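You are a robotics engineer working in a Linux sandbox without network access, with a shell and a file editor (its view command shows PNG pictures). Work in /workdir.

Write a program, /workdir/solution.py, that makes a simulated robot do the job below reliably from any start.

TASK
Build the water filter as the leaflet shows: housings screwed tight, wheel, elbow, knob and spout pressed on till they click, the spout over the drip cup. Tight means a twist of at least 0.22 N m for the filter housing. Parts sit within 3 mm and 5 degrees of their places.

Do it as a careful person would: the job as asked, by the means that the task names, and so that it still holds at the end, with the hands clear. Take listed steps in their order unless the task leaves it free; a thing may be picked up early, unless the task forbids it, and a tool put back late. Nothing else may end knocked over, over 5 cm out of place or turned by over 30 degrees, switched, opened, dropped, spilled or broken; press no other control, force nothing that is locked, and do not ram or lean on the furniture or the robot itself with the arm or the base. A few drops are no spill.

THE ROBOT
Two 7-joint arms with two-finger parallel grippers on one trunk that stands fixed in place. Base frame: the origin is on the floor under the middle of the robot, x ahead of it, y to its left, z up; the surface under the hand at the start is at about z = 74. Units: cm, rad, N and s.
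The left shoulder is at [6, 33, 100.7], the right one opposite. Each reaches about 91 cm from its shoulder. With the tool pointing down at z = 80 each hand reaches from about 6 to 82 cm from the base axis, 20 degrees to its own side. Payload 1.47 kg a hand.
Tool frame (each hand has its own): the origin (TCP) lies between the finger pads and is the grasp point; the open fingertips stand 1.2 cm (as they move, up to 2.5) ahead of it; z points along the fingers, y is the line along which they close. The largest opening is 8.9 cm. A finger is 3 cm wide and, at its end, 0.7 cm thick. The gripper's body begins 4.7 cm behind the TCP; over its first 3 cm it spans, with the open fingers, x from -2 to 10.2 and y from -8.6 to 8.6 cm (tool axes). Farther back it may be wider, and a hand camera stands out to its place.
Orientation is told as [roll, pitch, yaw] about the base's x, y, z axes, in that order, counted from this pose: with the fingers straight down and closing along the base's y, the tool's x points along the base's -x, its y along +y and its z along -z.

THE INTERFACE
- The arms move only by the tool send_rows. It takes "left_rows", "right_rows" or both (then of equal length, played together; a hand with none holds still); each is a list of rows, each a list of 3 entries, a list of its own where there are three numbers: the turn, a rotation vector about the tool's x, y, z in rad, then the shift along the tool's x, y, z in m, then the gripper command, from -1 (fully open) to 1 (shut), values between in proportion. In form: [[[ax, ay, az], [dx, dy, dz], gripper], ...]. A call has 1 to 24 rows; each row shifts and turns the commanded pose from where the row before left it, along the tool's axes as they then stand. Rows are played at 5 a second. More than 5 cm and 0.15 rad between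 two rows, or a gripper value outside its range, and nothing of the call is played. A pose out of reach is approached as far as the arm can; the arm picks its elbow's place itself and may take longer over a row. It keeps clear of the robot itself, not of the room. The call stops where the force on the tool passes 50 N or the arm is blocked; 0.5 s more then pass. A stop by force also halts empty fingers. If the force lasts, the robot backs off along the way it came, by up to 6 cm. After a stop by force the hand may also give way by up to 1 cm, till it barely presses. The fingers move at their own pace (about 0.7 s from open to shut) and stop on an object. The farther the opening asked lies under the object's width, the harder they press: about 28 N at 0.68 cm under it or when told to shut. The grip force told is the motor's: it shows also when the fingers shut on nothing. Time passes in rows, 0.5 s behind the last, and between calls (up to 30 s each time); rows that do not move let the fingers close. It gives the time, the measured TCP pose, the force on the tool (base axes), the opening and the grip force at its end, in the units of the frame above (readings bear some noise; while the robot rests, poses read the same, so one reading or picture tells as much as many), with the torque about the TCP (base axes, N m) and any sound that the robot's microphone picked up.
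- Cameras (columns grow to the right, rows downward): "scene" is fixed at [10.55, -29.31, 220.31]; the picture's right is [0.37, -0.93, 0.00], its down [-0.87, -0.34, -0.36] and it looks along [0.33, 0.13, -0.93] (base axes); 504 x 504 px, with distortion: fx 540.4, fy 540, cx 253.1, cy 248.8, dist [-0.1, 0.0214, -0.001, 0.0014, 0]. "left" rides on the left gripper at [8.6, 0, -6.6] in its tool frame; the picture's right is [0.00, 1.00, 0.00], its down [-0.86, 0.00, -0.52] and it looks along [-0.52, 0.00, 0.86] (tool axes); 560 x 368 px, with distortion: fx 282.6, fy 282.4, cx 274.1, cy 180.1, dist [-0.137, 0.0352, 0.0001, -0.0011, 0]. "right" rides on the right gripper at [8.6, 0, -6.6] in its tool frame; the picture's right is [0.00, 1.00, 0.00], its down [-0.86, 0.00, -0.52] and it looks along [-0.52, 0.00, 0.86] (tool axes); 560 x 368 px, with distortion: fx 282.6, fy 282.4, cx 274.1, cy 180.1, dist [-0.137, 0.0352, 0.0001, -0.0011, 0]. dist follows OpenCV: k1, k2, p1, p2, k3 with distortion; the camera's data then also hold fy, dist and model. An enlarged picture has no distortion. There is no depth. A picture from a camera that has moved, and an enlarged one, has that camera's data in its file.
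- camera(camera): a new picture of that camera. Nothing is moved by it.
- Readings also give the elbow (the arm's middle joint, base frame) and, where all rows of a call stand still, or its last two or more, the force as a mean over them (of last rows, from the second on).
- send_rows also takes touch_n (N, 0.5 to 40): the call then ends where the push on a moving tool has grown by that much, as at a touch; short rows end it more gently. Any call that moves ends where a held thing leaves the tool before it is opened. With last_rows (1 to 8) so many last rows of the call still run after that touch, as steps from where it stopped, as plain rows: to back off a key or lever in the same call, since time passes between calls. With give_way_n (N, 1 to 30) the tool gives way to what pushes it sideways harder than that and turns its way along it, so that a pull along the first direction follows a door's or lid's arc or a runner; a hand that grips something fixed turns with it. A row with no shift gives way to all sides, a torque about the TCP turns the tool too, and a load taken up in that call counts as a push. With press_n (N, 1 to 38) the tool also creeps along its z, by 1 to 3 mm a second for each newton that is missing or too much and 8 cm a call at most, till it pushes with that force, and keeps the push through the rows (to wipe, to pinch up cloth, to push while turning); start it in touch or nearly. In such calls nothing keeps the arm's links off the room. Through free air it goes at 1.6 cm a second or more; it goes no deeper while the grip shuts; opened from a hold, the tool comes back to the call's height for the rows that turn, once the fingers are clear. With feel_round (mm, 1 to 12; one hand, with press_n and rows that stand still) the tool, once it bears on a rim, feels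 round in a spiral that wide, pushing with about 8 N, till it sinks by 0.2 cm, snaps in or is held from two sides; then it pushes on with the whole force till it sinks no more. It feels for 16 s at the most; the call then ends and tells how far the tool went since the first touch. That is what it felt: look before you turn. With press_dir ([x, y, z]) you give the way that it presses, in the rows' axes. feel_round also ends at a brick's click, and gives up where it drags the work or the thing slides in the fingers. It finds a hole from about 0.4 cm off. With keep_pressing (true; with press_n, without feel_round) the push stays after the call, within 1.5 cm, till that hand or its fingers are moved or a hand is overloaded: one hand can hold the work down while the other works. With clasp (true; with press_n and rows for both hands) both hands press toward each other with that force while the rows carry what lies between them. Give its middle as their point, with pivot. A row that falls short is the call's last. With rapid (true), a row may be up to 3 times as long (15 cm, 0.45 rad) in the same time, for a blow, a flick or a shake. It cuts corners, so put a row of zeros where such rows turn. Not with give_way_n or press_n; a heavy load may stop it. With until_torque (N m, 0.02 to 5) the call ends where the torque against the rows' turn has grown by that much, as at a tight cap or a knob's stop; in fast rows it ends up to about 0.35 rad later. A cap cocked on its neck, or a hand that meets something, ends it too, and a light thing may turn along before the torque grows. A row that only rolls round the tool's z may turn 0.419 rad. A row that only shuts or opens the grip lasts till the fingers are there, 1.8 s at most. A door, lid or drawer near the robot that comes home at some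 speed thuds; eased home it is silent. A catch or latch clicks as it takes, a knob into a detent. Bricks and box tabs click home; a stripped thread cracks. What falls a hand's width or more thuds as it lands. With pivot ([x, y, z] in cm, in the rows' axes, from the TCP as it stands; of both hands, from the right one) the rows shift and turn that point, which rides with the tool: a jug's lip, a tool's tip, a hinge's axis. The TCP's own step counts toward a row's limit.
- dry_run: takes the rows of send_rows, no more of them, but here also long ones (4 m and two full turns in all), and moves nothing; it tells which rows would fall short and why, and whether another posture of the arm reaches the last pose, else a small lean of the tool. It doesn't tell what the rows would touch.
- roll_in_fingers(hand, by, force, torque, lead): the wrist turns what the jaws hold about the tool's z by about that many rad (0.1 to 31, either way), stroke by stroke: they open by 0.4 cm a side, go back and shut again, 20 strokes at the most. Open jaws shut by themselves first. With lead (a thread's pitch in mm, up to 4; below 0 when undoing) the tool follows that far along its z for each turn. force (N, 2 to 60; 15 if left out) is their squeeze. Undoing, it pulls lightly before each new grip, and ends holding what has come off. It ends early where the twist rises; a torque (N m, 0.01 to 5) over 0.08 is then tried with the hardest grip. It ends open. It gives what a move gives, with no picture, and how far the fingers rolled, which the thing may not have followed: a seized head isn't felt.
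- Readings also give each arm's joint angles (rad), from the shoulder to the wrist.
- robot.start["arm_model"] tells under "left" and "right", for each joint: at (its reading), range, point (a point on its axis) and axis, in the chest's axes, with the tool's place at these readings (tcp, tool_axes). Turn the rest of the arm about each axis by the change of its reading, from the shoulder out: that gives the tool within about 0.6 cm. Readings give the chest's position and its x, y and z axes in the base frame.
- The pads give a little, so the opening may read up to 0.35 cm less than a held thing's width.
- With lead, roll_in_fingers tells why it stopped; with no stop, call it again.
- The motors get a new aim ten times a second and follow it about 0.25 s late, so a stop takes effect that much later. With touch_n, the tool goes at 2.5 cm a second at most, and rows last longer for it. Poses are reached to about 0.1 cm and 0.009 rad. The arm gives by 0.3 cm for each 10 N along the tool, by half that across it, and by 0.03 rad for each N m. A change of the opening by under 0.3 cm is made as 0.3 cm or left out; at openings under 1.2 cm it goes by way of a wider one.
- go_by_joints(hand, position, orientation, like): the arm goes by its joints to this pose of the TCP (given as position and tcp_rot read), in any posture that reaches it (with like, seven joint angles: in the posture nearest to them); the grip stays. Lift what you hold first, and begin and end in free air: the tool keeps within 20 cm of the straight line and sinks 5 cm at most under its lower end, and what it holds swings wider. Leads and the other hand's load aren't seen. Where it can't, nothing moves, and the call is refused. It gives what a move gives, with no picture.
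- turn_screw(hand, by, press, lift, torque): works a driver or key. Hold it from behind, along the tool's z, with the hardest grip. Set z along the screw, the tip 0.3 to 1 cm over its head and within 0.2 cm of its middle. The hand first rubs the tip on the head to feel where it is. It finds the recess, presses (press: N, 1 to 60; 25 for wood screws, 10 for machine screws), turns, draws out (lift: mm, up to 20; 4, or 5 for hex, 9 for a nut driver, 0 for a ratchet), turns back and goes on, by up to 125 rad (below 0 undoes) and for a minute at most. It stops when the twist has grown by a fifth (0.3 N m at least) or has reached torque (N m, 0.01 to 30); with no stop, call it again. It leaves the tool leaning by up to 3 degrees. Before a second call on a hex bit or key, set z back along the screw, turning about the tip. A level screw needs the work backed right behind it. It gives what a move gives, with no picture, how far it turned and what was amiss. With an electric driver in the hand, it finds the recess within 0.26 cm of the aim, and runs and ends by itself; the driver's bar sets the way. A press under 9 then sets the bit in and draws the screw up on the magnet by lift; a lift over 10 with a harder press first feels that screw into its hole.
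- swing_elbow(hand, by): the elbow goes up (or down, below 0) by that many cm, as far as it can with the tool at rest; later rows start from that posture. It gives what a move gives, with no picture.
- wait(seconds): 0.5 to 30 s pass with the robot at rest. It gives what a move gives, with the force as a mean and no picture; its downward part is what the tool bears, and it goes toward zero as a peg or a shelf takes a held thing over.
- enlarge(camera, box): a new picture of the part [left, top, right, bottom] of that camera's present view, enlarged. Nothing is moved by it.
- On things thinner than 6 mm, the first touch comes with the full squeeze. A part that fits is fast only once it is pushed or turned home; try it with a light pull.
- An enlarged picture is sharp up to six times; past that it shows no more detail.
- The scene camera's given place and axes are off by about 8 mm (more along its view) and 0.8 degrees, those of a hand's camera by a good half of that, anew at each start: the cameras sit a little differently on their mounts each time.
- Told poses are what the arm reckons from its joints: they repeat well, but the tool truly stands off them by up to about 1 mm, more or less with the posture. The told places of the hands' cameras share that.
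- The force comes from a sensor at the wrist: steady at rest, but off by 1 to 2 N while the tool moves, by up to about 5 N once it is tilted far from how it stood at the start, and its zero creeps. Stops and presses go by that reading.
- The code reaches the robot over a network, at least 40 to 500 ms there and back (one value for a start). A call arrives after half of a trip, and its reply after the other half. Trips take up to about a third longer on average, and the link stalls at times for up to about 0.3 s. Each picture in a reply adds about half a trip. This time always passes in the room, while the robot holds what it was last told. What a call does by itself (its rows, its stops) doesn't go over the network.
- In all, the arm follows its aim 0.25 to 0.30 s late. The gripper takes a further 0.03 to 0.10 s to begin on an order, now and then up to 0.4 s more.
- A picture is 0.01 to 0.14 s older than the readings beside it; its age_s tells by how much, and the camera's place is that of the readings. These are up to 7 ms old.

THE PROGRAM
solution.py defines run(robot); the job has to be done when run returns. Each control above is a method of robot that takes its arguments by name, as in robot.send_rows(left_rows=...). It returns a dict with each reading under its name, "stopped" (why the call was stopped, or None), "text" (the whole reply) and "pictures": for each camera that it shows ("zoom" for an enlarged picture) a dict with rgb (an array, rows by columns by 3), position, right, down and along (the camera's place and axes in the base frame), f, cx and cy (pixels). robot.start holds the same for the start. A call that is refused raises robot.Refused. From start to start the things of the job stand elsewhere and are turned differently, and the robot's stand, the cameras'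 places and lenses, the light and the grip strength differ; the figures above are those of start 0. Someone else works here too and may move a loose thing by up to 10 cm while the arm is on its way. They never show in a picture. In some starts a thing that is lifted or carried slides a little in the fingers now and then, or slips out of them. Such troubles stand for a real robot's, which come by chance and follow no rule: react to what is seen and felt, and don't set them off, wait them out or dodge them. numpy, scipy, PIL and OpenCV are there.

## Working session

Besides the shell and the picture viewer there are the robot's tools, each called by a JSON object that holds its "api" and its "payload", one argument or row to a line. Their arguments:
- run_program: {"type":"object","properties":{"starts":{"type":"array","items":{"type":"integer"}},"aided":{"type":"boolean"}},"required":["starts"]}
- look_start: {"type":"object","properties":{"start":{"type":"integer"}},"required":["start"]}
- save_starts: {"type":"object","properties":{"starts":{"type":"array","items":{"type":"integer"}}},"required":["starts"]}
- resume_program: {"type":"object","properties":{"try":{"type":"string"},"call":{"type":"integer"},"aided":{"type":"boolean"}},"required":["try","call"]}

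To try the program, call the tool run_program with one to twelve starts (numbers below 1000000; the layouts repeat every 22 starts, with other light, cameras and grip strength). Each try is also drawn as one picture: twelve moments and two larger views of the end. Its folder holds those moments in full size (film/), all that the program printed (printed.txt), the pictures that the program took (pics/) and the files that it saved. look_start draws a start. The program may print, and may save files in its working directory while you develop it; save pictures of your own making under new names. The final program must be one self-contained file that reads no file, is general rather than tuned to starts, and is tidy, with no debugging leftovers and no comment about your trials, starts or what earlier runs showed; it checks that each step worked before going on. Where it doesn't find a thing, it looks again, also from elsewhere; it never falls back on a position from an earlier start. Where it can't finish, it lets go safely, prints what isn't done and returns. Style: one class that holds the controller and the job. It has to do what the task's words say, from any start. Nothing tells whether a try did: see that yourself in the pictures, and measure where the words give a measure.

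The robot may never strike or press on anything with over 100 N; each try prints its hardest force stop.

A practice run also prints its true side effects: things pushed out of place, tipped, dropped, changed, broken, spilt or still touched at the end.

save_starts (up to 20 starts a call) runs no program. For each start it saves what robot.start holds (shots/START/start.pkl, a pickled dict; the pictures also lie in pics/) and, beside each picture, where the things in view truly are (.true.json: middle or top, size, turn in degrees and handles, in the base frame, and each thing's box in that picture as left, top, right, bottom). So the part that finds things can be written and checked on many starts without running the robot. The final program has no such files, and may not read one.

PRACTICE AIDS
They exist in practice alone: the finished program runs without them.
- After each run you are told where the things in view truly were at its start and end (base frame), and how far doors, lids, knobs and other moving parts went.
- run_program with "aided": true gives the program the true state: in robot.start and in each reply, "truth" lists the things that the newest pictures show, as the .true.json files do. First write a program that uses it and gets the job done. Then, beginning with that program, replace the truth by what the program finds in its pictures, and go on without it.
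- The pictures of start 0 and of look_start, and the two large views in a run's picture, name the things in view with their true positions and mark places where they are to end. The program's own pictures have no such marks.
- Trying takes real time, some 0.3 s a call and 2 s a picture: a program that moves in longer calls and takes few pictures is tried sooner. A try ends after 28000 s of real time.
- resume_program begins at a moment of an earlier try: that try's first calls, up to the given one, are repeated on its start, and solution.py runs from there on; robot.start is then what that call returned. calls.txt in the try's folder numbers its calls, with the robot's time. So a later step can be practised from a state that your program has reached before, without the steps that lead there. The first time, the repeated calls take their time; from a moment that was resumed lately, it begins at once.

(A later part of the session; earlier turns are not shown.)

```bash
cd /workdir; cat src/c_vision.py src/d_planning.py
```

```text
# ---------------------------------------------------------------- pictures

def camera_of(picture):
    axes = np.column_stack([picture["right"], picture["down"], picture["along"]])
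    return pose(picture["position"], Rotation.from_matrix(axes).as_matrix())


def tones_of(rgb):
    return np.log(np.float32(rgb) + 8) @ np.float32([[1 / 3, 1, -0.5], [1 / 3, 0, 1], [1 / 3, -1, -0.5]])


def lens_of(picture, tool):
    """A hand camera: its told place, its error there, and how like each colour its pixel values are."""
    tones = tones_of(picture["rgb"][::3, ::3].reshape(-1, 3))
    wood = np.median(tones[tones[:, 1] > np.percentile(tones[:, 1], 90) - 0.25], 0)
    tones = tones_of(np.indices((64, 64, 64)).reshape(3, -1).T * 4 + 1.5) - wood
    likeness = [np.exp(-0.5 * np.square((tones - mean) / deviation).sum(1)) for mean, deviation in COLOURS.values()]
    return SimpleNamespace(told=inverse(tool) @ camera_of(picture), error=np.zeros(6),
                           likeness=np.uint8(255 * np.column_stack(likeness)))


def view_of(picture, lens, tool, gap):
    """A picture with its told camera pose, its edge field and the part that the fingers leave clear."""
    logs = np.log(cv2.GaussianBlur(picture["rgb"].astype(np.float32), (0, 0), 1.0) + 25)
    gx, gy = (cv2.Sobel(logs, cv2.CV_32F, dx, 1 - dx, scale=1 / 8) for dx in (1, 0))
    xx, xy, yy = ((a * b).mean(2) for a, b in ((gx, gx), (gx, gy), (gy, gy)))
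    grain = np.float32(2.5 * np.median(xx + yy) + 1e-5)
    view = SimpleNamespace(rgb=cv2.GaussianBlur(picture["rgb"], (0, 0), 0.6), lens=lens, tool=tool, blockers=[],
                           edges=np.dstack([xx - yy, 2 * xy, xx + yy]) / grain, told=camera_of(picture),
                           dist=picture["dist"], focal=np.array([picture["f"], picture["fy"]]),
                           middle=np.array([picture["cx"], picture["cy"]]), clear=np.ones(logs.shape[:2], np.uint8))
    view.clear = clear_of(view, [(shape_of(fingers(gap)), tool)])
    return view


def clear_of(view, placed):
    """The view's mask of clear pixels, less those that the placed shapes cover."""
    covered = np.zeros_like(view.clear)
    for shape, frame in placed:
        for solid in shape.solids:
            outline = pixels_of(view, carry(frame, skin(shape_of([solid]), solid.half.max() / 2)))
            outline = outline[np.abs(outline).max(1) < 2000].round().astype(np.int32)
            if len(outline):
                cv2.fillConvexPoly(covered, cv2.convexHull(outline), 1)
    return view.clear & cv2.erode(1 - covered, np.ones((7, 7)), borderValue=0)


def colours_at(view, pixels):
    """How like each of the colours the picture is at the pixels, from 0 to 255."""
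    red, green, blue = np.moveaxis(sample(view.rgb, pixels).astype(np.int32) >> 2, -1, 0)
    return view.lens.likeness.take(red << 12 | green << 6 | blue, axis=0)


def camera_in(view):
    """Where the camera truly was, by what is known of its lens's place on the hand."""
    return view.told @ twisted(view.lens.error)


def pixels_of(view, points, camera=None):
    """Where points show in a view; those that it cannot show are put far outside it."""
    local = carry(inverse(camera_in(view) if camera is None else camera), points)
    x, y = np.moveaxis(local[..., :2] / local[..., 2:].clip(1e-3), -1, 0).clip(-50, 50)
    r2 = x * x + y * y
    k1, k2, p1, p2, _ = view.dist
    gain = 1 + r2 * (k1 + k2 * r2)
    bent = np.stack([x * gain + 2 * p1 * x * y + p2 * (r2 + 2 * x * x),
                     y * gain + 2 * p2 * x * y + p1 * (r2 + 2 * y * y)], -1)
    return np.where((r2 < 2.5)[..., None], bent * view.focal + view.middle, -1e4)


def sample(image, pixels):
    grid = pixels.astype(np.float32)
    return cv2.remap(image, grid if grid.ndim == 3 else grid[None], None, cv2.INTER_LINEAR)


def unblocked(view, points):
    """Which points lie in the picture, with neither the fingers nor a known thing before them."""
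    if not len(points):
        return np.zeros(0, bool)
    free = sample(view.clear, pixels_of(view, points))[0] > 0
    eye, middle = camera_in(view)[:3, 3], points.mean(0)
    sight = eye + np.linspace(0, 1, 30)[:, None] * (middle - eye)
    for shape, frame in view.blockers:
        back = inverse(frame)
        if distance_to(shape, carry(back, sight)).min() < np.linalg.norm(points - middle, axis=1).max() + 1:
            free &= ~hidden(shape, carry(back, points), carry(back, eye), -0.08)
    return free


def visible_edges(view, shape, frame, spacing):
    """The shape's edges that this view should show: points, pixels and picture normals."""
    eye = carry(inverse(frame), camera_in(view)[:3, 3])
    if spacing not in shape.creases:
        shape.creases[spacing] = creases(shape, spacing)
    points, tangents = (np.vstack(pair) for pair in zip(shape.creases[spacing], limbs(shape, eye, spacing)))
    shown = ~hidden(shape, points, eye)
    points, tangents = carry(frame, points[shown]), tangents[shown] @ frame[:3, :3].T
    pixels = pixels_of(view, points)
    ahead = pixels_of(view, points + 0.01 * tangents) - pixels
    shown = unblocked(view, points)
    return points[shown], pixels[shown], unit(ahead[shown])[:, ::-1] * [1, -1]


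def edge_strength(view, pixels, normals):
    """Contrast across the normals, and all contrast, in units of the picture's grain."""
    field = sample(view.edges, pixels)
    nx, ny = normals[:, :1], normals[:, 1:]
    return field[..., 0] * (nx * nx - ny * ny) + field[..., 1] * 2 * nx * ny, field[..., 2]


def edge_agreement(view, pixels, normals):
    across, total = edge_strength(view, pixels, normals)
    return across / (total + 3)


def nudged(frame, twist, pivot):
    """The frame after a shift twist[:3] and a turn twist[3:] about the pivot."""
    return pose(pivot + twist[:3], turn(twist[3:])) @ pose(-pivot) @ frame


def fit_edges(views, shape, frame, freedoms, reach, spacing=0.25, lenses=()):
    """Moves a pose till the shape's edges lie on those in the views.

    freedoms are twists about the shape's middle, each as long as the pose may be off that way;
    reach is how far edges are sought. The places of the given lenses on their hands are fitted too.
    Returns the pose and the share of edge points that found an edge.
    """
    freedoms = np.reshape(freedoms, (-1, 6))
    start, pivot = frame, carry(frame, shape.frames[:, :3, 3].mean(0))
    own, play = len(freedoms), np.array([0.45] * 3 + [0.007] * 3)
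    values = np.concatenate([np.zeros(own), *(lens.error / play for lens in lenses)])
    for width in reach * np.array([1, 0.5, 0.25, 0.12]):
        rows, offsets, strengths, scales = [], [], [], []
        for view in views:
            points, pixels, normals = visible_edges(view, shape, frame, spacing)
            if len(points) < 5:
                continue
            scale = view.focal[0] / np.linalg.norm(points - camera_in(view)[:3, 3], axis=1).mean()
            moved = [pixels_of(view, carry(nudged(np.eye(4), 1e-3 * twist, pivot), points)) for twist in freedoms]
            moved += [pixels_of(view, points, camera_in(view) @ twisted(1e-3 * twist)) if lens is view.lens else pixels
                      for lens in lenses for twist in np.diag(play)]
            rows.append(np.stack([((m - pixels) * normals).sum(1) for m in moved], 1) * 1e3 / scale)
            steps = np.linspace(-1, 1, 41) * max(2.5 * width * scale, 4)
            across = edge_strength(view, pixels[:, None] + steps[:, None] * normals[:, None], normals)[0]
            before, peak, after = across[:, :-2], across[:, 1:-1], across[:, 2:]
            fine = 0.5 * (before - after) / np.minimum(before - 2 * peak + after, -1e-6)
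            offsets.append((steps[1:-1] + fine.clip(-1, 1) * (steps[1] - steps[0])) / scale)
            strengths.append(np.where((peak > before) & (peak >= after), peak.clip(0) / (peak.clip(0) + 8), 0))
            scales.append(np.full((len(points), 1), max(width, 0.7 / scale, 0.03)))
        if not rows:
            return start, 0.0
        rows, offsets, strengths, scales = (np.vstack(v) for v in (rows, offsets, strengths, scales))
        change = np.zeros_like(values)
        for _ in range(6):
            weights = strengths * np.exp(-0.5 * ((offsets - (rows @ change)[:, None]) / scales) ** 2)
            found = weights.max(1)
            goal = (weights ** 2 * offsets).sum(1) / ((weights ** 2).sum(1) + 1e-9)
            trust = found / (found + 0.25) / scales[:, 0] ** 2 * spacing / 2
            change = np.linalg.solve(rows.T @ (rows * trust[:, None]) + np.eye(len(values)),
                                     rows.T @ (goal * trust) - values)
        values += change
        frame = nudged(start, values[:own] @ freedoms, pivot)
        for lens, error in zip(lenses, values[own:].reshape(-1, 6)):
            lens.error = error * play
    return frame, found.mean()


def freedoms_of(shifts=(), turns=()):
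    return [np.r_[s, 0, 0, 0] for s in shifts] + [np.r_[0, 0, 0, t] for t in turns]


# ---------------------------------------------------------------- finding things

MAP_LOW, MAP_CELL, MAP_SIZE = np.array([22.0, -72.0]), 0.4, (211, 341)
MAP_INDICES = np.moveaxis(np.indices(MAP_SIZE), 0, -1)
MAP = MAP_LOW + MAP_CELL * MAP_INDICES


def from_above(view, height):
    """Where the map's cells show in the view, at a height over the table, and how steeply."""
    knots = np.insert(MAP[::5, ::5], 2, TABLE + height, -1)
    found = np.dstack([pixels_of(view, knots), unit(camera_in(view)[:3, 3] - knots)[..., 2]])
    found = sample(np.float32(found), MAP_INDICES[..., ::-1] / 5)
    return found[..., :2], found[..., 2]


def map_cells(points):
    cells = np.round((points[..., :2] - MAP_LOW) / MAP_CELL).astype(int).clip(0, np.subtract(MAP_SIZE, 1))
    return cells[..., 0], cells[..., 1]


def unexplained(view, things, room):
    """The view's mask of pixels that show neither fingers, nor known things, nor the room."""
    rows, columns = view.clear.shape
    pixels = np.moveaxis(np.mgrid[2:columns:4, 2:rows:4], 0, -1).swapaxes(0, 1)
    rays = cv2.undistortPoints(((pixels - view.middle) / view.focal).reshape(-1, 1, 2), np.eye(3), np.array(view.dist))
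    camera = camera_in(view)
    rays = np.insert(rays.reshape(pixels.shape), 2, 1, -1) @ camera[:3, :3].T
    open_table = room[map_cells(camera[:3, 3] + rays * (TABLE - camera[2, 3]) / rays[..., 2:].clip(None, -0.01))] == 0
    open_table = cv2.resize(np.uint8(open_table), (columns, rows), interpolation=cv2.INTER_NEAREST)
    return open_table & clear_of(view, [(thing.kind.shape, thing.frame) for thing in things])


def colour_maps(views, things, room):
    """A function that gives, for a height, the views' mean likeness of each map cell to each colour."""
    masks = [unexplained(view, things, cv2.erode(room, square(7))) for view in views]

    @cache
    def maps_at(height):
        total, weights = 0, 0.15
        for view, mask in zip(views, masks):
            pixels, steepness = from_above(view, height)
            weight = sample(mask, pixels) * steepness ** 3
            total, weights = total + colours_at(view, pixels) * weight[..., None], weights + weight
        return np.moveaxis(total / weights[..., None], -1, 0).astype(np.uint8, order="C")
    return maps_at


def template_of(kind, rest):
    """Points on a resting thing's top and underside, and points round it, with colours and weights."""
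    points = carry(rest, kind.shape.skin)
    order = np.argsort(points[:, 2])
    low = points[:, :2].min(0) - 2
    cells = np.round((points[:, :2] - low) / 0.25).astype(int)
    top, bottom = np.full((2, *cells.max(0) + 9), -1)
    top[tuple(cells[order].T)], bottom[tuple(cells[order[::-1]].T)] = order, order[::-1]
    inside, outside = (0.25 * cv2.distanceTransform(np.uint8(mask), cv2.DIST_L2, 3) for mask in (top >= 0, top < 0))
    shuffled, core = np.random.default_rng(0).permutation, inside >= min(0.45, inside.max())
    own = shuffled(np.r_[top[core], top[core], bottom[core]])[:int(14 + 1.2 * core.sum() ** 0.5)]
    around = low + 0.25 * shuffled(np.argwhere((outside > 0.7) & (outside < 1.3)))[:len(own)]
    return (np.vstack([points[own], np.c_[around, points[own, 2]]]), np.tile(kind.shape.tints[own], 2),
            np.repeat([1, -0.7], len(own)) / len(own))


def is_round(kind, frame):
    return kind.symmetry > 2 and abs(frame[2, 2]) > 0.99


def proposals(maps_at, kind, allowed):
    """For each spot where the colours fit a kind of thing, best first: its cell and likely poses."""
    scores, poses = [], []
    for rest in kind.rests:
        points, tints, weights = template_of(kind, rest)
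        middle = points[weights > 0].mean(0) * [1, 1, 0]
        sector = 2 * np.pi / (kind.symmetry if rest[2, 2] > 0.99 else 1)
        step = np.clip(2.6 / np.ptp(points, axis=0).max(), 0.07, 0.4)
        for yaw in [0] if is_round(kind, rest) else np.arange(0, sector, step):
            placing = yawed((0, 0, 0), yaw) @ pose(-middle)
            corners = 60 - np.round(carry(placing, points)[:, :2] / MAP_CELL).astype(int)
            score = np.zeros(np.add(MAP_SIZE, 120), np.float32)
            for (x, y), height, tint, weight in zip(corners, points[:, 2], tints, np.float32(weights)):
                score[x:x + MAP_SIZE[0], y:y + MAP_SIZE[1]] += maps_at(round(height))[tint] * weight
            scores.append(np.uint8(score[60:-60, 60:-60].clip(0)))
            poses.append(placing @ rest)
    scores = np.array(scores)
    best = cv2.blur(np.float32(scores.max(0)), (2, 2))
    peaks = np.argwhere((best == cv2.dilate(best, square(3))) & allowed & (best > 10))
    for x, y in sorted(peaks, key=lambda cell: -best[tuple(cell)]):
        chosen = []
        for index in np.argsort(-scores[:, max(x - 1, 0):x + 2, max(y - 1, 0):y + 2].max((1, 2)).astype(int)):
            frame = shifted(poses[index], (*MAP[x, y], TABLE))
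            if is_round(kind, frame) or len(chosen) < 8 and all(np.abs(frame - other).max() > 0.55 for other in chosen):
                chosen.append(frame)
        yield (x, y), chosen


def agreement(views, kind, frame):
    """How well the views bear out a thing at this pose, by its colours and its edges, from 0 to 1."""
    scores, weights = [], []
    for view in views:
        _, pixels, normals = visible_edges(view, kind.shape, frame, 0.3)
        eye, points = carry(inverse(frame), camera_in(view)[:3, 3]), kind.shape.skin[:200]
        shown = np.flatnonzero(~hidden(kind.shape, points, eye) & unblocked(view, carry(frame, points)))
        if len(pixels) > 8 and len(shown) > 5:
            likeness = colours_at(view, pixels_of(view, carry(frame, points[shown])))[0]
            likeness = likeness[np.arange(len(shown)), kind.shape.tints[shown]]
            near = pixels[:, None] + np.array([-1, 0, 1])[:, None] * normals[:, None]
            scores.append([likeness.mean() / 255, edge_agreement(view, near, normals).max(1).mean()])
            weights.append(len(pixels) / np.linalg.norm(eye))
    colour, edges = np.average(scores, 0, weights) if scores else (0, 0)
< truncated lines 283-408 >
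...rist - 16 * fore, wrist - 13 * fore, 5.0, 2),
            (4, wrist - 13 * fore + 2 * out[5], wrist + 6 * out[5], 4.5, 4), (5, wrist, wrist + 3 * out[5], 4.8, 2),
            (5, flange - 11 * tool[:3, 2], flange, 4.6, 3)]
    link, middle, radius = (np.array(column) for column in zip(*(
        (link, middle, radius) for link, a, b, radius, count in runs for middle in np.linspace(a, b, count))))
    return SimpleNamespace(side=side, shoulder=shoulder, rest=np.array(model["at"]), twists=twists, tool=tool,
                           limits=np.transpose(model["range"]) + [[0.1], [-0.1]], points=points, axes=axes,
                           link=link, middle=middle, radius=radius)


def link_motions(arm, joints):
    """How each link has moved from the arm's rest, for a list of postures."""
    change = (np.atleast_2d(joints) - arm.rest)[..., None, None]
    motions = np.eye(4) + np.sin(change) * arm.twists + (1 - np.cos(change)) * (arm.twists @ arm.twists)
    for index in range(1, 7):
        motions[:, index] = motions[:, index - 1] @ motions[:, index]
    return motions


def tools_at(arm, joints):
    return link_motions(arm, joints)[:, 6] @ arm.tool


def arm_points(arm, joints):
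    motions = link_motions(arm, joints)[:, arm.link]
    middles = (motions[..., :3, :3] @ arm.middle[..., None])[..., 0] + motions[..., :3, 3]
    return (middles[:, :, None] + arm.radius[:, None, None] * BALL_POINTS).reshape(len(middles), -1, 3)


def solve_joints(arm, tools, joints, swivel=None, rounds=12):
    """Postures near the given ones that reach the tool poses, and whether they do.

    With swivel, the third joint is drawn to that angle and the last one may wrap round.
    """
    joints = np.array(np.broadcast_to(joints, (len(tools), 7)))
    low, high = arm.limits.copy()
    if swivel is not None:
        low[6], high[6] = -np.inf, np.inf
    for count in range(rounds):
        motions = link_motions(arm, joints)
        reached = motions[:, 6] @ arm.tool
        axes = (motions[..., :3, :3] @ arm.axes[..., None])[..., 0]
        points = (motions[..., :3, :3] @ arm.points[..., None])[..., 0] + motions[..., :3, 3]
        jacobian = np.concatenate([np.cross(axes, reached[:, None, :3, 3] - points) / 30, axes], -1)
        twist = Rotation.from_matrix(tools[:, :3, :3] @ reached[:, :3, :3].swapaxes(1, 2)).as_rotvec()
        error = np.c_[(tools[:, :3, 3] - reached[:, :3, 3]) / 30, twist]
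        step = np.zeros_like(joints)
        if swivel is not None and count < rounds - 5:
            step[:, 2] = swivel - joints[:, 2]
        wanted = error[..., None] - jacobian.swapaxes(1, 2) @ step[..., None]
        step += (jacobian @ np.linalg.solve(jacobian.swapaxes(1, 2) @ jacobian + 1e-3 * np.eye(6), wanted))[..., 0]
        joints = (joints + step / np.abs(step / 0.5).max(1, keepdims=True).clip(1)).clip(low, high)
    joints[:, 6] = (joints[:, 6] + np.pi) % (2 * np.pi) - np.pi
    return joints, (np.linalg.norm(error, axis=1) < 0.003) & (np.abs(joints[:, 6]) <= arm.limits[1, 6] + 1e-6)


def first_guess(arm, tools):
    """Rough postures with the elbow up, from which the tool poses can be solved."""
    away = tools[:, :3, 3] - 22 * tools[:, :3, 2] - arm.shoulder
    stretch = np.linalg.norm(away, axis=1) / 70
    joints = np.zeros((len(tools), 7))
    joints[:, 0] = -arm.side * np.arctan2(away[:, 1], away[:, 0])
    joints[:, 1], joints[:, 3], joints[:, 5] = 1.6 * stretch - 0.8, 3.2 - 2.2 * stretch, 1.2
    relative = tools_at(arm, joints)[:, :3, :3].swapaxes(1, 2) @ tools[:, :3, :3]
    sense = np.sign(arm.axes[6] @ arm.tool[:3, 2])
    joints[:, 6] = sense * np.arctan2(relative[:, 1, 0] - relative[:, 0, 1], relative[:, 0, 0] + relative[:, 1, 1])
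    return joints


# ---------------------------------------------------------------- room to move

FLOOR_LOW, FLOOR_CELL, FLOOR_SIZE = np.array([-30.0, -90.0]), 0.25, np.array([560, 720])
MARGINS = np.array([0.15, 0.5, 1.0, 2.0])
BLOCKED = 1000.0


def cells_of(points):
    cells = ((points[..., :2] - FLOOR_LOW) / FLOOR_CELL).astype(int).clip(0, FLOOR_SIZE - 1)
    return cells[..., 0], cells[..., 1]


def relief_of(ground, things):
    """The height of all that stands on each cell of the table, widened by each of the margins."""
    heights = ground.copy()
    for thing in things:
        points = carry(thing.frame, thing.kind.shape.skin)
        np.maximum.at(heights, cells_of(points), points[:, 2].astype(np.float32))
    sizes = 2 * np.round(MARGINS / FLOOR_CELL - 0.15).astype(int) + 1
    return np.dstack([cv2.dilate(heights, cv2.getStructuringElement(cv2.MORPH_ELLIPSE, (n, n))) for n in sizes])


def crowding(relief, points, costs=(BLOCKED, 3.0, 1.0, 0.3), above=0.05):
    """For each set of points, the cost of the margins that it does not keep."""
    return (relief[cells_of(points)] + above > points[..., 2:]).any(-2) @ np.array(costs)


def spread(tools, points):
    return points @ tools[:, :3, :3].swapaxes(1, 2) + tools[:, None, :3, 3]


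def postures_for(arm, relief, tools, nearby=()):
    """The best posture for each tool pose, and its cost.

    nearby holds lists of poses which the arm must also reach from there, by rows.
    """
    swivels = np.array([0.0, -0.6, 0.6])
    count = len(tools)
    tools, swivel = np.tile(tools, (len(swivels), 1, 1)), np.repeat(swivels, count)
    joints, reached = solve_joints(arm, tools, first_guess(arm, tools), swivel, 18)
    costs = np.where(reached, 0.4 * np.abs(swivel), BLOCKED)
    for others in (None, *nearby):
        live = np.flatnonzero(costs < BLOCKED)
        if not len(live):
            break
        there = joints[live]
        if others is not None:
            there, reached = solve_joints(arm, others[live % count], there, rounds=6)
            costs[live] += BLOCKED * (~reached | (np.abs(there - joints[live]).max(1) > 0.9))
        strain = 4 * (0.75 - there[:, 3]).clip(0) + 2 * (np.abs(there[:, 6]) - 2.6).clip(0)
        costs[live] += (crowding(relief, arm_points(arm, there), (BLOCKED, BLOCKED, 6, 2), 1.0) + strain) / (1 + len(nearby))
    best = costs.reshape(-1, count).argmin(0) * count + np.arange(count)
    return joints[best], np.where(costs[best] < BLOCKED / 4, costs[best], BLOCKED)


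def parked(joints):
    """A folded posture in front of the arm's own shoulder."""
    return np.array([0.1, -0.55, 0.0, 2.3, 0.0, 1.45, np.clip(joints[6], -2.6, 2.6)])


def ways_out(arm, joints):
    """Postures through which a move can leave or reach this one: higher, and nearer the shoulder."""
    tool, home = tools_at(arm, [joints, parked(joints)])
    inward = (home - tool)[:3, 3] * [1, 1, 0]
    tools = np.array([shifted(tool, Z * up + inward * share)
                      for up, share in ((6, 0), (14, 0), (6, 0.15), (14, 0.15), (22, 0.15), (14, 0.4), (24, 0.4))])
    postures, reached = solve_joints(arm, tools, joints, rounds=8)
    return [joints, *postures[reached], parked(joints)]


def effort(first, second):
    return np.linalg.norm((second - first) * LEVERS, axis=-1)


def best_route(arm, relief, start, goal, carried):
    """The clearest and shortest list of postures from start to goal, after its cost."""
    @cache
    def cost_of(first, second):
        first, second = np.array(first), np.array(second)
        length = effort(first, second)
        steps = np.linspace(first, second, int(length / 2.5) + 2)[1:]
        hand = crowding(relief, spread(tools_at(arm, steps), carried), (BLOCKED, 60, 25, 10), 1.5)
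        links = crowding(relief, arm_points(arm, steps), (BLOCKED, 200, 25, 5), 2.0)
        return (length > 0) * (length + 8 + hand.sum() + links.sum())

    routes = [(start, a, b, goal) for a in ways_out(arm, start) for b in ways_out(arm, goal)]
    best = np.inf, None
    for length, index in sorted((effort(np.array(r[:-1]), np.array(r[1:])).sum(), i) for i, r in enumerate(routes)):
        if length > best[0]:
            break
        route = routes[index]
        cost = sum(cost_of(tuple(a), tuple(b)) for a, b in zip(route, route[1:]))
        if cost < best[0]:
            best = cost, route
    return best


# ---------------------------------------------------------------- choosing grasps

HOVER = 7.0


def turns_of(count):
    """A full turn about z, in so many even steps."""
    return np.array([yawed((0, 0, 0), 2 * np.pi * index / count) for index in range(count)])


def way_up(tools):
    """The steepest way by which open jaws can leave what stands between them."""
    return unit(Z - tools[..., :3, 1] * tools[..., 2:3, 1])


def raised(tools, rise):
    tools = tools.copy()
    tools[..., :3, 3] += rise * way_up(tools)
    return tools


def within_reach(arm, tools):
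    """A quick test that rules out most tool poses that the arm cannot take."""
    wrists = tools[..., :3, 3] - 22 * tools[..., :3, 2]
    return ((np.abs(tools[..., 2, 1]) < 0.6) & (tools[..., 2, 2] < 0.1) & (arm.side * tools[..., 1, 3] > -CROSSING)
            & (np.linalg.norm(wrists - arm.shoulder, axis=-1) < 73))


def reach_for(arm, relief, frames, grasps, plays, rise):
    """For each grasp, the best of the frames to use it at: its cost, its index and the posture above it.

    The jaws are to have room when open by each of the plays; by a third one only if that can be.
    """
    tools = np.array([frames @ grasp.tool for grasp in grasps])
    costs = BLOCKED * ~within_reach(arm, tools) + 1.5 * (1 + tools[..., 2, 2]) + 3 * np.abs(tools[..., 2, 1])
    for grasp, row, there in zip(grasps, costs, tools):
        for play, worst in zip(plays, (BLOCKED, BLOCKED, 3.0)):
            live, fingers_at = row < BLOCKED, hand_points(min(grasp.width + play, WIDEST))[:-len(BODY_POINTS)]
            row[live] += crowding(relief, spread(there[live], fingers_at), (worst, 0.8, 0.3, 0.1))
        for share in (0, 0.4, 1):
            live = (row < BLOCKED) & ((share == 0) | (np.abs(there[:, 2, 1]) > 0.1))
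            row[live] += crowding(relief, spread(raised(there[live], share * rise), BODY_POINTS), (0, BLOCKED, 3, 0.7), 0.5)
    live, joints = costs < BLOCKED, np.zeros((*costs.shape, 7))
    if live.any():
        joints[live], strain = postures_for(arm, relief, raised(tools[live], rise), [tools[live]])
        costs[live] += strain
    best = costs.argmin(1)
    return costs.min(1), best, joints[np.arange(len(grasps)), best]


def cheapest(moves):
    return min(filter(None, moves), key=lambda move: move.cost, default=None)


def best_move(arms, thing, here, goals=None, there=None, rise=HOVER, most_lean=np.pi):
    """The best way for one hand to take a thing and, with goals, bring it to one of them; or None.

    here and there are the reliefs that hold at both ends.
    """
    frames, moves = thing.frame @ turns_of(thing.kind.symmetry), []
    for hand, arm in arms.items():
        grasps = [grasp for grasp in thing.kind.grasps if grasp.lean <= most_lean and all(
            within_reach(arm, ends @ grasp.tool).any() for ends in (frames, goals) if ends is not None)]
        for batch in (grasps[first:first + 8] for first in range(0, len(grasps), 8)):
            if moves and min(move.cost for move in moves) < batch[0].cost + 2:
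                break
            costs, starts, postures = reach_for(arm, here, frames, batch, (0, 1.0, 2.4), HOVER)
            live, ends = np.flatnonzero(costs < BLOCKED), np.zeros(len(batch), int)
            if len(live) and goals is not None:
                leaving, ends[live], _ = reach_for(arm, there, goals, [batch[index] for index in live], (0, 0.7), rise)
                costs[live] += leaving
            moves += [SimpleNamespace(cost=cost + grasp.cost, thing=thing, hand=hand, grasp=grasp, frame=frames[start],
                                      joints=joints, goal=None if goals is None else goals[end])
                      for cost, grasp, start, joints, end in zip(costs, batch, starts, postures, ends) if cost < BLOCKED]
    return cheapest(moves)


def next_kit(views, things, room):
    """The heights of the kit to the left, whose board of green pegs also holds tall chrome posts that hardly show."""
    green = cv2.blur(colour_maps(views, things, room)(6)[list(COLOURS).index("green")], (2, 2))
    pegs = MAP[(green > 70) & (MAP[..., 1] > 30) & (MAP[..., 0] < 66)]
    if not len(pegs):
        return 11 * (MAP > (48, 46)).all(-1)
    x, y = np.moveaxis(MAP - (np.median(pegs[:, 0]), pegs[:, 1].min()), -1, 0)
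    posts = (np.abs(x - 4.5) < 2) & (y > -4) | (x > -8) & (y > 6)
    return np.where(posts, 16.5, 11 * ((x > -3) & (y > -4.5)))


def ground_of(views, things, room):
    """The heights of the table and of all on it that is not of the kit."""
    wood, hidden_cells = bare_table(views, things)
    unknown = cv2.morphologyEx(np.uint8(~wood & ~hidden_cells & ~footprints(things, 1.0)), cv2.MORPH_OPEN, square(2.5))
    heights = np.float32(np.max([room, 11 * unknown * (MAP[..., 0] > 34), next_kit(views, things, room)], 0))
    heights[footprints(things, 0.8)] = 0
    rings = [thing.frame[:2, 3] for thing in things if thing.kind is RING and thing.frame[2, 3] > TABLE + 1]
    if len(rings) > 1:
        first, last = max(product(rings, rings), key=lambda pair: np.linalg.norm(pair[0] - pair[1]))
        along, across = np.moveaxis((MAP - (first + last) / 2) @ turn(Z * heading(last - first))[:2, :2], -1, 0)
        heights[(np.abs(along) < np.linalg.norm(last - first) / 2 + 4) & (np.abs(across) < 1.9)] = 1.2
    return TABLE + on_floor(heights)


def on_floor(heights):
    """A map of heights, spread over the finer cells of the floor."""
    return heights[map_cells(FLOOR_LOW + FLOOR_CELL * (np.moveaxis(np.indices(FLOOR_SIZE), 0, -1) + 0.5))]


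def free_spots(relief, radius):
    """Points on the table with room for a thing and the fingers round it; those handy for both arms first."""
    room = FLOOR_CELL * cv2.distanceTransform(np.uint8(relief[..., 0] < TABLE + 0.1), cv2.DIST_L2, 3)
    points = np.array([(x, y, TABLE) for x in np.arange(34.0, 84) for y in np.arange(-44.0, 44)])
    spare = np.minimum(room[cells_of(points)], points[:, 0] - 30) - radius
    costs = np.linalg.norm((points[:, :2] - (44, 0)) * (1, 0.7), axis=1) / 6 + 1.5 * (5 - spare).clip(0)
    spots = []
    for index in np.argsort(costs):
        if spare[index] > 1.5 and len(spots) < 12 and all(np.linalg.norm(points[index] - spot) > 6 for spot in spots):
            spots.append(points[index])
    return spots


def resting_at(kind, rest, spot):
    """The poses in which a thing can rest this way with its middle over the spot."""
    middle = carry(rest, kind.shape.skin[:200]).mean(0) * (1, 1, 0)
    return pose(spot) @ turns_of(24) @ shifted(rest, -middle)


def radius_of(kind, rest):
    points = carry(rest, kind.shape.skin[:200])[:, :2]
    return np.linalg.norm(points - points.mean(0), axis=1).max()


def goals_at(base, seat, symmetry):
    """The poses in which the fingers may leave a part at its seat."""
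    return shifted(base.frame @ seat.frame @ turns_of(symmetry), Z * seat.drop)
```

```bash
cd /workdir; sed -n 280,390p src/c_vision.py; sed -n 1,25p src/d_planning.py
```

```text
            scores.append([likeness.mean() / 255, edge_agreement(view, near, normals).max(1).mean()])
            weights.append(len(pixels) / np.linalg.norm(eye))
    colour, edges = np.average(scores, 0, weights) if scores else (0, 0)
    return min(colour / 0.35, 1) * edges


def best_views(views, frame, kind, count=3):
    """The views that show most of a thing, and from nearest."""
    points = carry(frame, kind.shape.skin[:30])
    worth = np.array([unblocked(view, points).mean() ** 2 / np.linalg.norm(view.told[:3, 3] - points[0]) for view in views])
    return [views[index] for index in np.argsort(-worth)[:count] if worth[index] > 0]


def square(size):
    return np.ones((2 * round(size / MAP_CELL / 2) + 1,) * 2, np.uint8)


def bare_table(views, things=()):
    """Which map cells some view shows as wood, and which ones the things hide in all views."""
    wood, framed, seen = np.zeros((3, *MAP_SIZE), bool)
    for view in views:
        pixels, steepness = from_above(view, 0)
        clear = clear_of(view, [(thing.kind.shape, thing.frame) for thing in things])
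        shown = (sample(view.clear, pixels) > 0) & (steepness > 0.45)
        wood |= shown & (colours_at(view, pixels)[..., 0] > 70)
        framed, seen = framed | shown, seen | shown & (sample(clear, pixels) > 0)
    return cv2.morphologyEx(np.uint8(wood), cv2.MORPH_OPEN, square(0.8)) > 0, framed & ~seen


def room_of(wood):
    """Heights over the table of the walls and of the leaflets that lean in front of the back wall."""
    broad = cv2.morphologyEx(np.uint8(wood), cv2.MORPH_OPEN, square(3)) > 0
    x, y = np.moveaxis(MAP, -1, 0)
    right = np.percentile(np.where(broad, y, 0).min(1)[broad.any(1)], 25)
    back = np.percentile(np.where(broad, x, 0).max(0)[broad.any(0)], 85)
    walls = (y < right) | (x > back)
    covered = cv2.morphologyEx(np.uint8(~wood & ~walls & (x > back - 24)), cv2.MORPH_OPEN, square(13)) > 0
    depth = np.cumsum(covered, 0) * MAP_CELL
    return np.where(walls, 130, np.where(depth > 0, (1 + 2.5 * depth).clip(None, 30), 0)).astype(np.float32)


def searched(views, kind, frame, shifts, turns):
    """The pose, among these small changes of it, at which the thing's edges are best borne out; and how well."""
    pivot = carry(frame, kind.shape.skin[:200].mean(0))
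    scores, count = np.zeros((len(turns), len(shifts))) - 0.3 * np.linalg.norm(shifts, axis=1), 20
    for view in views:
        points, pixels, normals = visible_edges(view, kind.shape, frame, kind.shape.half.max() ** 0.5 / 4)
        if len(points) > 8:
            moves = pixels_of(view, points.mean(0) + shifts) - pixels_of(view, points.mean(0))
            count += len(points)
            for index, twist in enumerate(turns):
                turned = pixels_of(view, carry(nudged(np.eye(4), np.r_[0, 0, 0, twist], pivot), points))
                scores[index] += edge_agreement(view, turned[:, None] + moves, normals).sum(0)
    index, shift = np.unravel_index(scores.argmax(), scores.shape)
    return nudged(frame, np.r_[shifts[shift], turns[index]], pivot), scores.max() / count


def grid_of(reach, step, first=X, second=Y):
    steps = np.arange(-round(reach / step), round(reach / step) + 1) * step
    return np.array([a * first + b * second for a in steps for b in steps if np.hypot(a, b) < reach + step / 2])


def settled(views, kind, frames, reach):
    """The pose, near one of these, at which a thing rests in the views; and how well they bear it out."""
    views, shifts = best_views(views, frames[0], kind), grid_of(reach, 0.25)
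    step = min(0.8 / np.ptp(kind.shape.skin[:200], axis=0).max(), 0.14)
    rough = [searched(views, kind, frame, shifts, np.outer([0] if is_round(kind, frame) else range(-2, 3), Z * step))
             for frame in frames]
    fits = []
    for frame, _ in sorted(rough, key=lambda pair: -pair[1])[:2]:
        freedoms = freedoms_of([0.3 * X, 0.3 * Y], [] if is_round(kind, frame) else [Z * step])
        frame = fit_edges(views, kind.shape, frame, freedoms, 0.25, kind.shape.half.max() ** 0.5 / 6)[0]
        fits.append((frame, agreement(views, kind, frame)))
    return max(fits, key=lambda pair: pair[1])


def footprints(things, margin):
    """The map cells that the things stand over, or within the margin of."""
    covered = np.zeros(MAP_SIZE, np.uint8)
    for thing in things:
        covered[map_cells(carry(thing.frame, thing.kind.shape.skin))] = 1
    return cv2.dilate(covered, square(2 * margin)) > 0


SURE, LIKELY = 0.5, 0.28


def find(views, maps_at, kind, count, allowed):
    """Up to count things of a kind that the views show, the surest first."""
    tried, taken = [], ~allowed
    for cell, frames in proposals(maps_at, kind, allowed):
        if taken[cell]:
            continue
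        frame, score = settled(views, kind, frames, 1.25)
        tried.append(thing_at(kind, frame, score))
        if score > SURE:
            taken = taken | footprints(tried[-1:], 1.2)
        if sum(thing.score > SURE for thing in tried) == count or len(tried) == 2 * count + 5:
            break
    found = []
    for thing in sorted(tried, key=lambda thing: -thing.score):
        if thing.score > LIKELY and not (footprints([thing], 0) & footprints(found, 0)).sum() > 20:
            found.append(thing)
    return found[:count]


def middle_of(thing):
    return carry(thing.frame, thing.kind.shape.skin[:200].mean(0))


# ---------------------------------------------------------------- arms

LEVERS = np.array([60, 60, 45, 45, 25, 25, 12])
BALL_POINTS = unit(np.array([X, -X, Y, -Y, -Z, X - Z, -X - Z, Y - Z, -Y - Z]))


def arm_of(start, hand):
    """An arm's joints as twists in the base frame, and balls that cover its links."""
    model = start["arm_model"][hand]
    chest = pose(start["chest position"], np.transpose(start["chest axes"]))
    points, axes = carry(chest, model["point"]), unit(np.array(model["axis"]) @ chest[:3, :3].T)
    twists = np.zeros((7, 4, 4))
    twists[:, :3, :3], twists[:, :3, 3] = np.cross(np.eye(3), axes[:, None]), np.cross(points, axes)
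    tool = chest @ pose(model["tcp"], Rotation.from_matrix(np.transpose(model["tool_axes"])).as_matrix())
    side = 1 if hand == "left" else -1
    shoulder, elbow, wrist, flange = points[[1, 3, 5, 6]]
    fore, out = axes[4] * np.sign(axes[4] @ (wrist - elbow)), side * axes
    runs = [(2, (shoulder + points[2]) / 2, points[2], 6.0, 3), (3, elbow, elbow + 7.5 * out[3], 5.2, 2),
            (3, elbow + 7 * out[3], wrist - 20 * fore, 5.2, 3), (3, wrist - 16 * fore, wrist - 13 * fore, 5.0, 2),
            (4, wrist - 13 * fore + 2 * out[5], wrist + 6 * out[5], 4.5, 4), (5, wrist, wrist + 3 * out[5], 4.8, 2),
            (5, flange - 11 * tool[:3, 2], flange, 4.6, 3)]
    link, middle, radius = (np.array(column) for column in zip(*(
        (link, middle, radius) for link, a, b, radius, count in runs for middle in np.linspace(a, b, count))))
```

```bash
cd /workdir; cat src/e_robot.py src/f_finding.py
```

```text
# ---------------------------------------------------------------- the robot and its job

class Failure(Exception):
    """A step did not work."""


class FilterBuilder:
    def __init__(self, robot):
        self.robot, self.state = robot, robot.start
        self.arms = {hand: arm_of(robot.start, hand) for hand in HANDS}
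        self.openings = dict.fromkeys(HANDS, WIDEST)
        self.lenses = {hand: lens_of(robot.start["pictures"][hand], self.tool(hand)) for hand in HANDS}
        self.things, self.filled = [], []
        self.base = self.room = self.load = None
        self.hand = HANDS[0]
        self.ground = np.full(FLOOR_SIZE, 200, np.float32)
        (x0, x1), (y0, y1) = cells_of(np.array([[-30, -48], [78, 50]]))
        self.ground[x0:x1, y0:y1] = TABLE + 16

    # ------------------------------------------------------------ moving

    def call(self, control, **arguments):
        reply = getattr(self.robot, control)(**arguments)
        self.state = {**self.state, **reply}
        return reply

    def tool(self, hand):
        axes = Rotation.from_euler("xyz", self.state[f"{hand}_tcp_rot"]).as_matrix() @ FINGERS_DOWN
        return pose(self.state[f"{hand}_position"], axes)

    def joints(self, hand):
        return np.array(self.state[f"{hand}_joint angles"])

    def gap(self, hand):
        return self.state[f"{hand}_finger_gap"]

    def others(self, *left_out):
        return [thing for thing in self.things if not among(thing, left_out)]

    def relief(self, *left_out):
        return relief_of(self.ground, self.others(self.load, *left_out))

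    def send(self, hand, steps, **options):
        """Plays turns and shifts in the tool's axes; tells why they stopped, if they did."""
        grip = float(np.clip(1 - 2 * self.openings[hand] / WIDEST, -1, 1))
        rows = [[[float(a) for a in twist], [float(d) / 100 for d in shift], grip] for twist, shift in steps]
        for first in range(0, len(rows), 24):
            if self.call("send_rows", **{f"{hand}_rows": rows[first:first + 24]}, **options)["stopped"]:
                break
        return self.state["stopped"]

    def pass_through(self, hand, tools, **options):
        """Moves the tool through a close row of poses, the first of which it has."""
        steps = [inverse(first) @ second for first, second in zip(tools, tools[1:])]
        return self.send(hand, [(turn_vector(step[:3, :3]), step[:3, 3]) for step in steps], **options)

    def glide(self, hand, goal, step=2.5, **options):
        """Moves the tool on a straight line."""
        tool = self.tool(hand)
        twist, shift = turn_vector(goal[:3, :3] @ tool[:3, :3].T), (goal - tool)[:3, 3]
        shares = np.linspace(0, 1, int(max(np.linalg.norm(shift) / step, np.linalg.norm(twist) / 0.12)) + 2)
        return self.pass_through(hand, [nudged(tool, share * np.r_[shift, twist], tool[:3, 3]) for share in shares], **options)

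    def set_opening(self, hand, opening):
        self.openings[hand] = np.clip(opening, 0, WIDEST)
        self.send(hand, [STILL])

    def travel(self, hand, joints, tool=None):
        """Takes the arm to a posture, clear of all that is known to be in the way."""
        for other in HANDS:
            if other != hand and np.abs(parked(self.joints(other)) - self.joints(other))[:6].max() > 0.1:
                self.follow(other, parked(self.joints(other)), None)
        self.follow(hand, joints, tool)

    def follow(self, hand, goal, tool):
        arm, carried = self.arms[hand], hand_points(self.gap(hand))[::2]
        self.hand = hand
        if self.load is not None and self.load.hand == hand:
            carried = np.vstack([carried, carry(self.load.in_hand, self.load.kind.shape.skin[:300])])
        cost, route = best_route(arm, self.relief(), self.joints(hand), goal, carried)
        self.note("route" if cost < 400 else "ROUTE", hand, round(cost))
        stops = [stop for a, b in zip(route, route[1:]) if effort(a, b) > 0
                 for stop in np.linspace(a, b, int(np.abs(b - a)[:6].max() / 1.3) + 2)[1:]]
        for stop in stops:
            self.go_to(hand, stop, tool if tool is not None and stop is stops[-1] else tools_at(arm, stop)[0])

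    def go_to(self, hand, joints, tool):
        """Takes the arm straight to a posture: by its joints, or by rows where that is refused."""
        angles = Rotation.from_matrix(tool[:3, :3] @ FINGERS_DOWN).as_euler("xyz")
        try:
            self.call("go_by_joints", hand=hand, position=tool[:3, 3].tolist(), orientation=angles.tolist(), like=joints.tolist())
        except self.robot.Refused:
            start = self.joints(hand)
            self.note("by rows", start, joints, tool[:3, 3], angles)
            postures = np.linspace(start, joints, int(max(np.abs(joints - start).sum() / 0.12, effort(start, joints) / 1.5)) + 2)
            self.pass_through(hand, [self.tool(hand), *tools_at(self.arms[hand], postures[1:])])
            self.note("by rows", self.joints(hand))
        if self.state["stopped"] or np.linalg.norm((self.tool(hand) - tool)[:3, 3]) > 2:
            raise Failure(f"the {hand} arm was stopped on its way")

    # ------------------------------------------------------------ looking

    def picture(self, hand):
        """A new view from a hand's camera."""
        picture = self.call("camera", camera=hand)["pictures"][hand]
        if self.load is not None:
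            self.load.frame = self.tool(self.load.hand) @ self.load.in_hand
        return view_of(picture, self.lenses[hand], self.tool(hand), self.gap(hand))

    def look_at(self, point, distance, hands=HANDS, earlier=()):
        """A view of the point: from overhead where that can be, and unlike the earlier ones."""
        ways = [Z] + [turn(Z * around) @ turn(Y * lean) @ Z for lean in (0.35, 0.7) for around in EIGHTHS]
        cameras = np.array([pose(point + distance * way, axes_along(-way, turn(Z * roll) @ Y) @ turn(-0.1 * X))
                            for way in ways for roll in EIGHTHS])
        relief, options = self.relief(), []
        sight = point + (cameras[:, None, :3, 3] - point) * np.linspace(0.2, 1, 25)[:, None]
        costs = 4 * (1 + cameras[:, 2, 2]) + crowding(self.relief()[..., :1] * (len(self.things) > 0), sight, [6.0])
        for view in earlier:
            costs += 4 * (1 - np.linalg.norm(cameras[:, :3, 3] - view.told[:3, 3], axis=1) / (0.6 * distance)).clip(0)
            costs += 1.5 * (cameras[:, :3, 0] @ view.told[:3, 0]).clip(0)
        for hand in hands:
            arm, tools = self.arms[hand], cameras @ inverse(self.lenses[hand].told)
            total = costs + 2 * (1 + tools[:, 2, 2]) + BLOCKED * (arm.side * tools[:, 1, 3] < -CROSSING)
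            total += crowding(relief, spread(tools, hand_points(self.gap(hand))[::3]), (0, 0, BLOCKED, 5), 3.0)
            live = np.flatnonzero(total < BLOCKED)
            if len(live):
                joints, strain = postures_for(arm, relief, tools[live])
                total = total[live] + strain + effort(self.joints(hand), joints) / 80
                options.append((total.min(), hand, joints[total.argmin()], tools[live[total.argmin()]]))
        cost, hand, joints, tool = min(options, key=lambda option: option[0], default=(BLOCKED,) * 4)
        if cost >= BLOCKED and distance < 50:
            return self.look_at(point, distance + 6, hands, earlier)
        if cost >= BLOCKED:
            raise Failure(f"no view of {np.round(point[:2])}")
        self.travel(hand, joints, tool)
        return self.picture(hand)

    def among_others(self, views, thing=None):
        """The views, told what may hide this thing in them."""
        for view in views:
            view.blockers = [(other.kind.shape, other.frame) for other in self.others(thing)]
        return views

    def views_of(self, point, distance, count=2, hands=HANDS):
        views = []
        for _ in range(count):
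            views.append(self.look_at(point, distance, hands, views))
        return views

    def look_round(self, earlier=()):
        """Views that cover the table, unlike the earlier ones."""
        views = []
        for hand, spots in (("right", ((46, -30), (82, -32), (80, -30), (56, -4))),
                            ("left", ((56, 4), (80, 30), (82, 32), (46, 28)))):
            for spot in spots:
                near = [view for view in views[-1:] if spot[0] > 70] + list(earlier[len(views):len(views) + 1])
                views.append(self.look_at(np.array([*spot, TABLE]), 42, [hand], near))
        for _ in range(3):
            unseen = (np.abs(MAP - [64, -6]) < [34, 52]).all(-1)
            for view in views:
                pixels, steepness = from_above(view, 0)
                unseen &= (sample(view.clear, pixels) == 0) | (steepness < 0.55)
            unseen = cv2.GaussianBlur(np.float32(unseen), (0, 0), 4 / MAP_CELL)
            if unseen.max() > 0.2:
                spot = MAP[np.unravel_index(unseen.argmax(), MAP_SIZE)].clip((40, -44), (88, 40))
                views.append(self.look_at(np.array([*spot, TABLE]), 40, earlier=views))
        return views

    def loose(self, kind=None):
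        """The known parts that are not built in; all, or those of a kind."""
        return [thing for thing in self.others(self.base) if thing.kind is (kind or thing.kind) and thing.kind is not STAND]

    def lacking(self, kind):
        return sum(seat.kind is kind and not among(seat, self.filled) for seat in SEATS) - len(self.loose(kind))

    def any_lacking(self):
        return any(self.lacking(seat.kind) for seat in SEATS)

    def search(self, views, least=LIKELY, within=True):
        """Adds those of the lacking parts that the views show."""
        for group in SEARCH_ORDER:
            wanted = [kind for kind in group if self.lacking(kind)]
            maps_at = colour_maps(views, self.things, self.room) if wanted else None
            for kind in wanted:
                taken = footprints([self.base, *self.loose()], 0.4)
                allowed = (self.room == 0) & (MAP[..., 0] > 28) & within & (~taken | (kind is SPOUT))
                found = find(self.among_others(views), maps_at, kind, self.lacking(kind), allowed)
                self.note("found", kind.name, *['(%.1f %.1f %.1f) up %.1f s %.2f' % (*t.frame[:3, 3], t.frame[2, 2], t.score) for t in found])
                self.things += [thing for thing in found if thing.score > least]

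    def confirm(self):
        """Has a closer look at each part that was not seen for sure."""
        for thing in [thing for thing in self.loose() if thing.score < SURE]:
            views = self.views_of(middle_of(thing), 26)
            self.things = self.others(thing)
            self.search(views, within=footprints([thing], 4))

    def find_base(self, views):
        kind = built(self.filled)
        self.things = self.others(self.base)
        found = find(self.among_others(views), colour_maps(views, [], self.room), kind, 1, self.room == 0)
        if not found:
            raise Failure("the base is not to be seen")
        self.base = found[0]
        self.things.append(self.base)

    def calibrate(self, views, distance):
        """Adds two views of the base for each hand, and fits the base and the cameras' places on the hands to all."""
        middle = carry(self.base.frame, STAGES[1] + 4 * Z)
        for hand in sorted(HANDS, key=lambda hand: hand != self.hand):
            views += self.views_of(middle, distance, 2, [hand])
        for reach in (0.8, 0.3, 0.15):
            self.base.frame = fit_edges(self.among_others(views, self.base), BASE.shape, self.base.frame,
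                                        freedoms_of([X, Y], [Z * 0.03]), reach, 0.4, list(self.lenses.values()))[0]
        self.note("lenses", *[lens.error * [1, 1, 1, 20, 20, 20] for lens in self.lenses.values()])

    def survey(self):
        """Finds the room, the kit and the true places of the cameras on the hands."""
        views = self.look_round()
        self.room = room_of(bare_table(views)[0])
        self.find_base(views)
        self.ground = TABLE + on_floor(np.maximum(self.room, 14))
        self.calibrate(views, 27)
        self.search(views)
        self.ground = ground_of(views, self.things, self.room)
        self.calibrate(views, 17)
        self.confirm()
        if self.any_lacking():
            views += self.look_round(views)
            self.search(views)
            self.confirm()
        for spout in self.loose(SPOUT):
            guess = shifted(spout.frame, Z * (TABLE - spout.frame[2, 3]))
            self.things.append(thing_at(STAND, settled(self.among_others(views), STAND, [guess], 0.5)[0]))
        self.ground = ground_of(views, self.things, self.room)

    def refit(self, thing, views, reach=0.4, least=LIKELY):
        """Fits a resting thing's place to new views, if they bear it out."""
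        size = thing.kind.shape.half.max()
        turns = [] if is_round(thing.kind, thing.frame) else [Z * reach / size / 3]
        frame = fit_edges(self.among_others(views, thing), thing.kind.shape, thing.frame,
                          freedoms_of([reach * X, reach * Y], turns), reach, min(size ** 0.5 / 10, 0.25))[0]
        thing.score = agreement(views, thing.kind, frame)
        self.note("refit", thing.kind.name, (frame - thing.frame)[:3, 3], round(thing.score, 2))
        if thing.score > least:
            thing.frame = frame
        return thing.score > least

    def review(self, views, least):
        """Forgets the loose parts that are not where the views should show them, and searches anew."""
        for thing in [self.base, *self.loose()]:
            points = carry(thing.frame, thing.kind.shape.skin[:30])
            showing = [view for view in self.among_others(views, thing) if unblocked(view, points).mean() > 0.6]
            if showing and not self.refit(thing, best_views(showing, thing.frame, thing.kind)):
                if thing is self.base:
                    self.find_base(views)
                else:
                    self.things = self.others(thing)
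        self.search(views, least)

    def look_again(self, point):
        """Brings what is known up to date: round the point, and all over the table if a part is not there."""
        self.review(self.views_of(point * (1, 1, 0) + Z * TABLE, 34), SURE)
        if self.any_lacking():
            self.review(self.look_round(), LIKELY)
            self.confirm()

    def note(self, *words):
        pass
```

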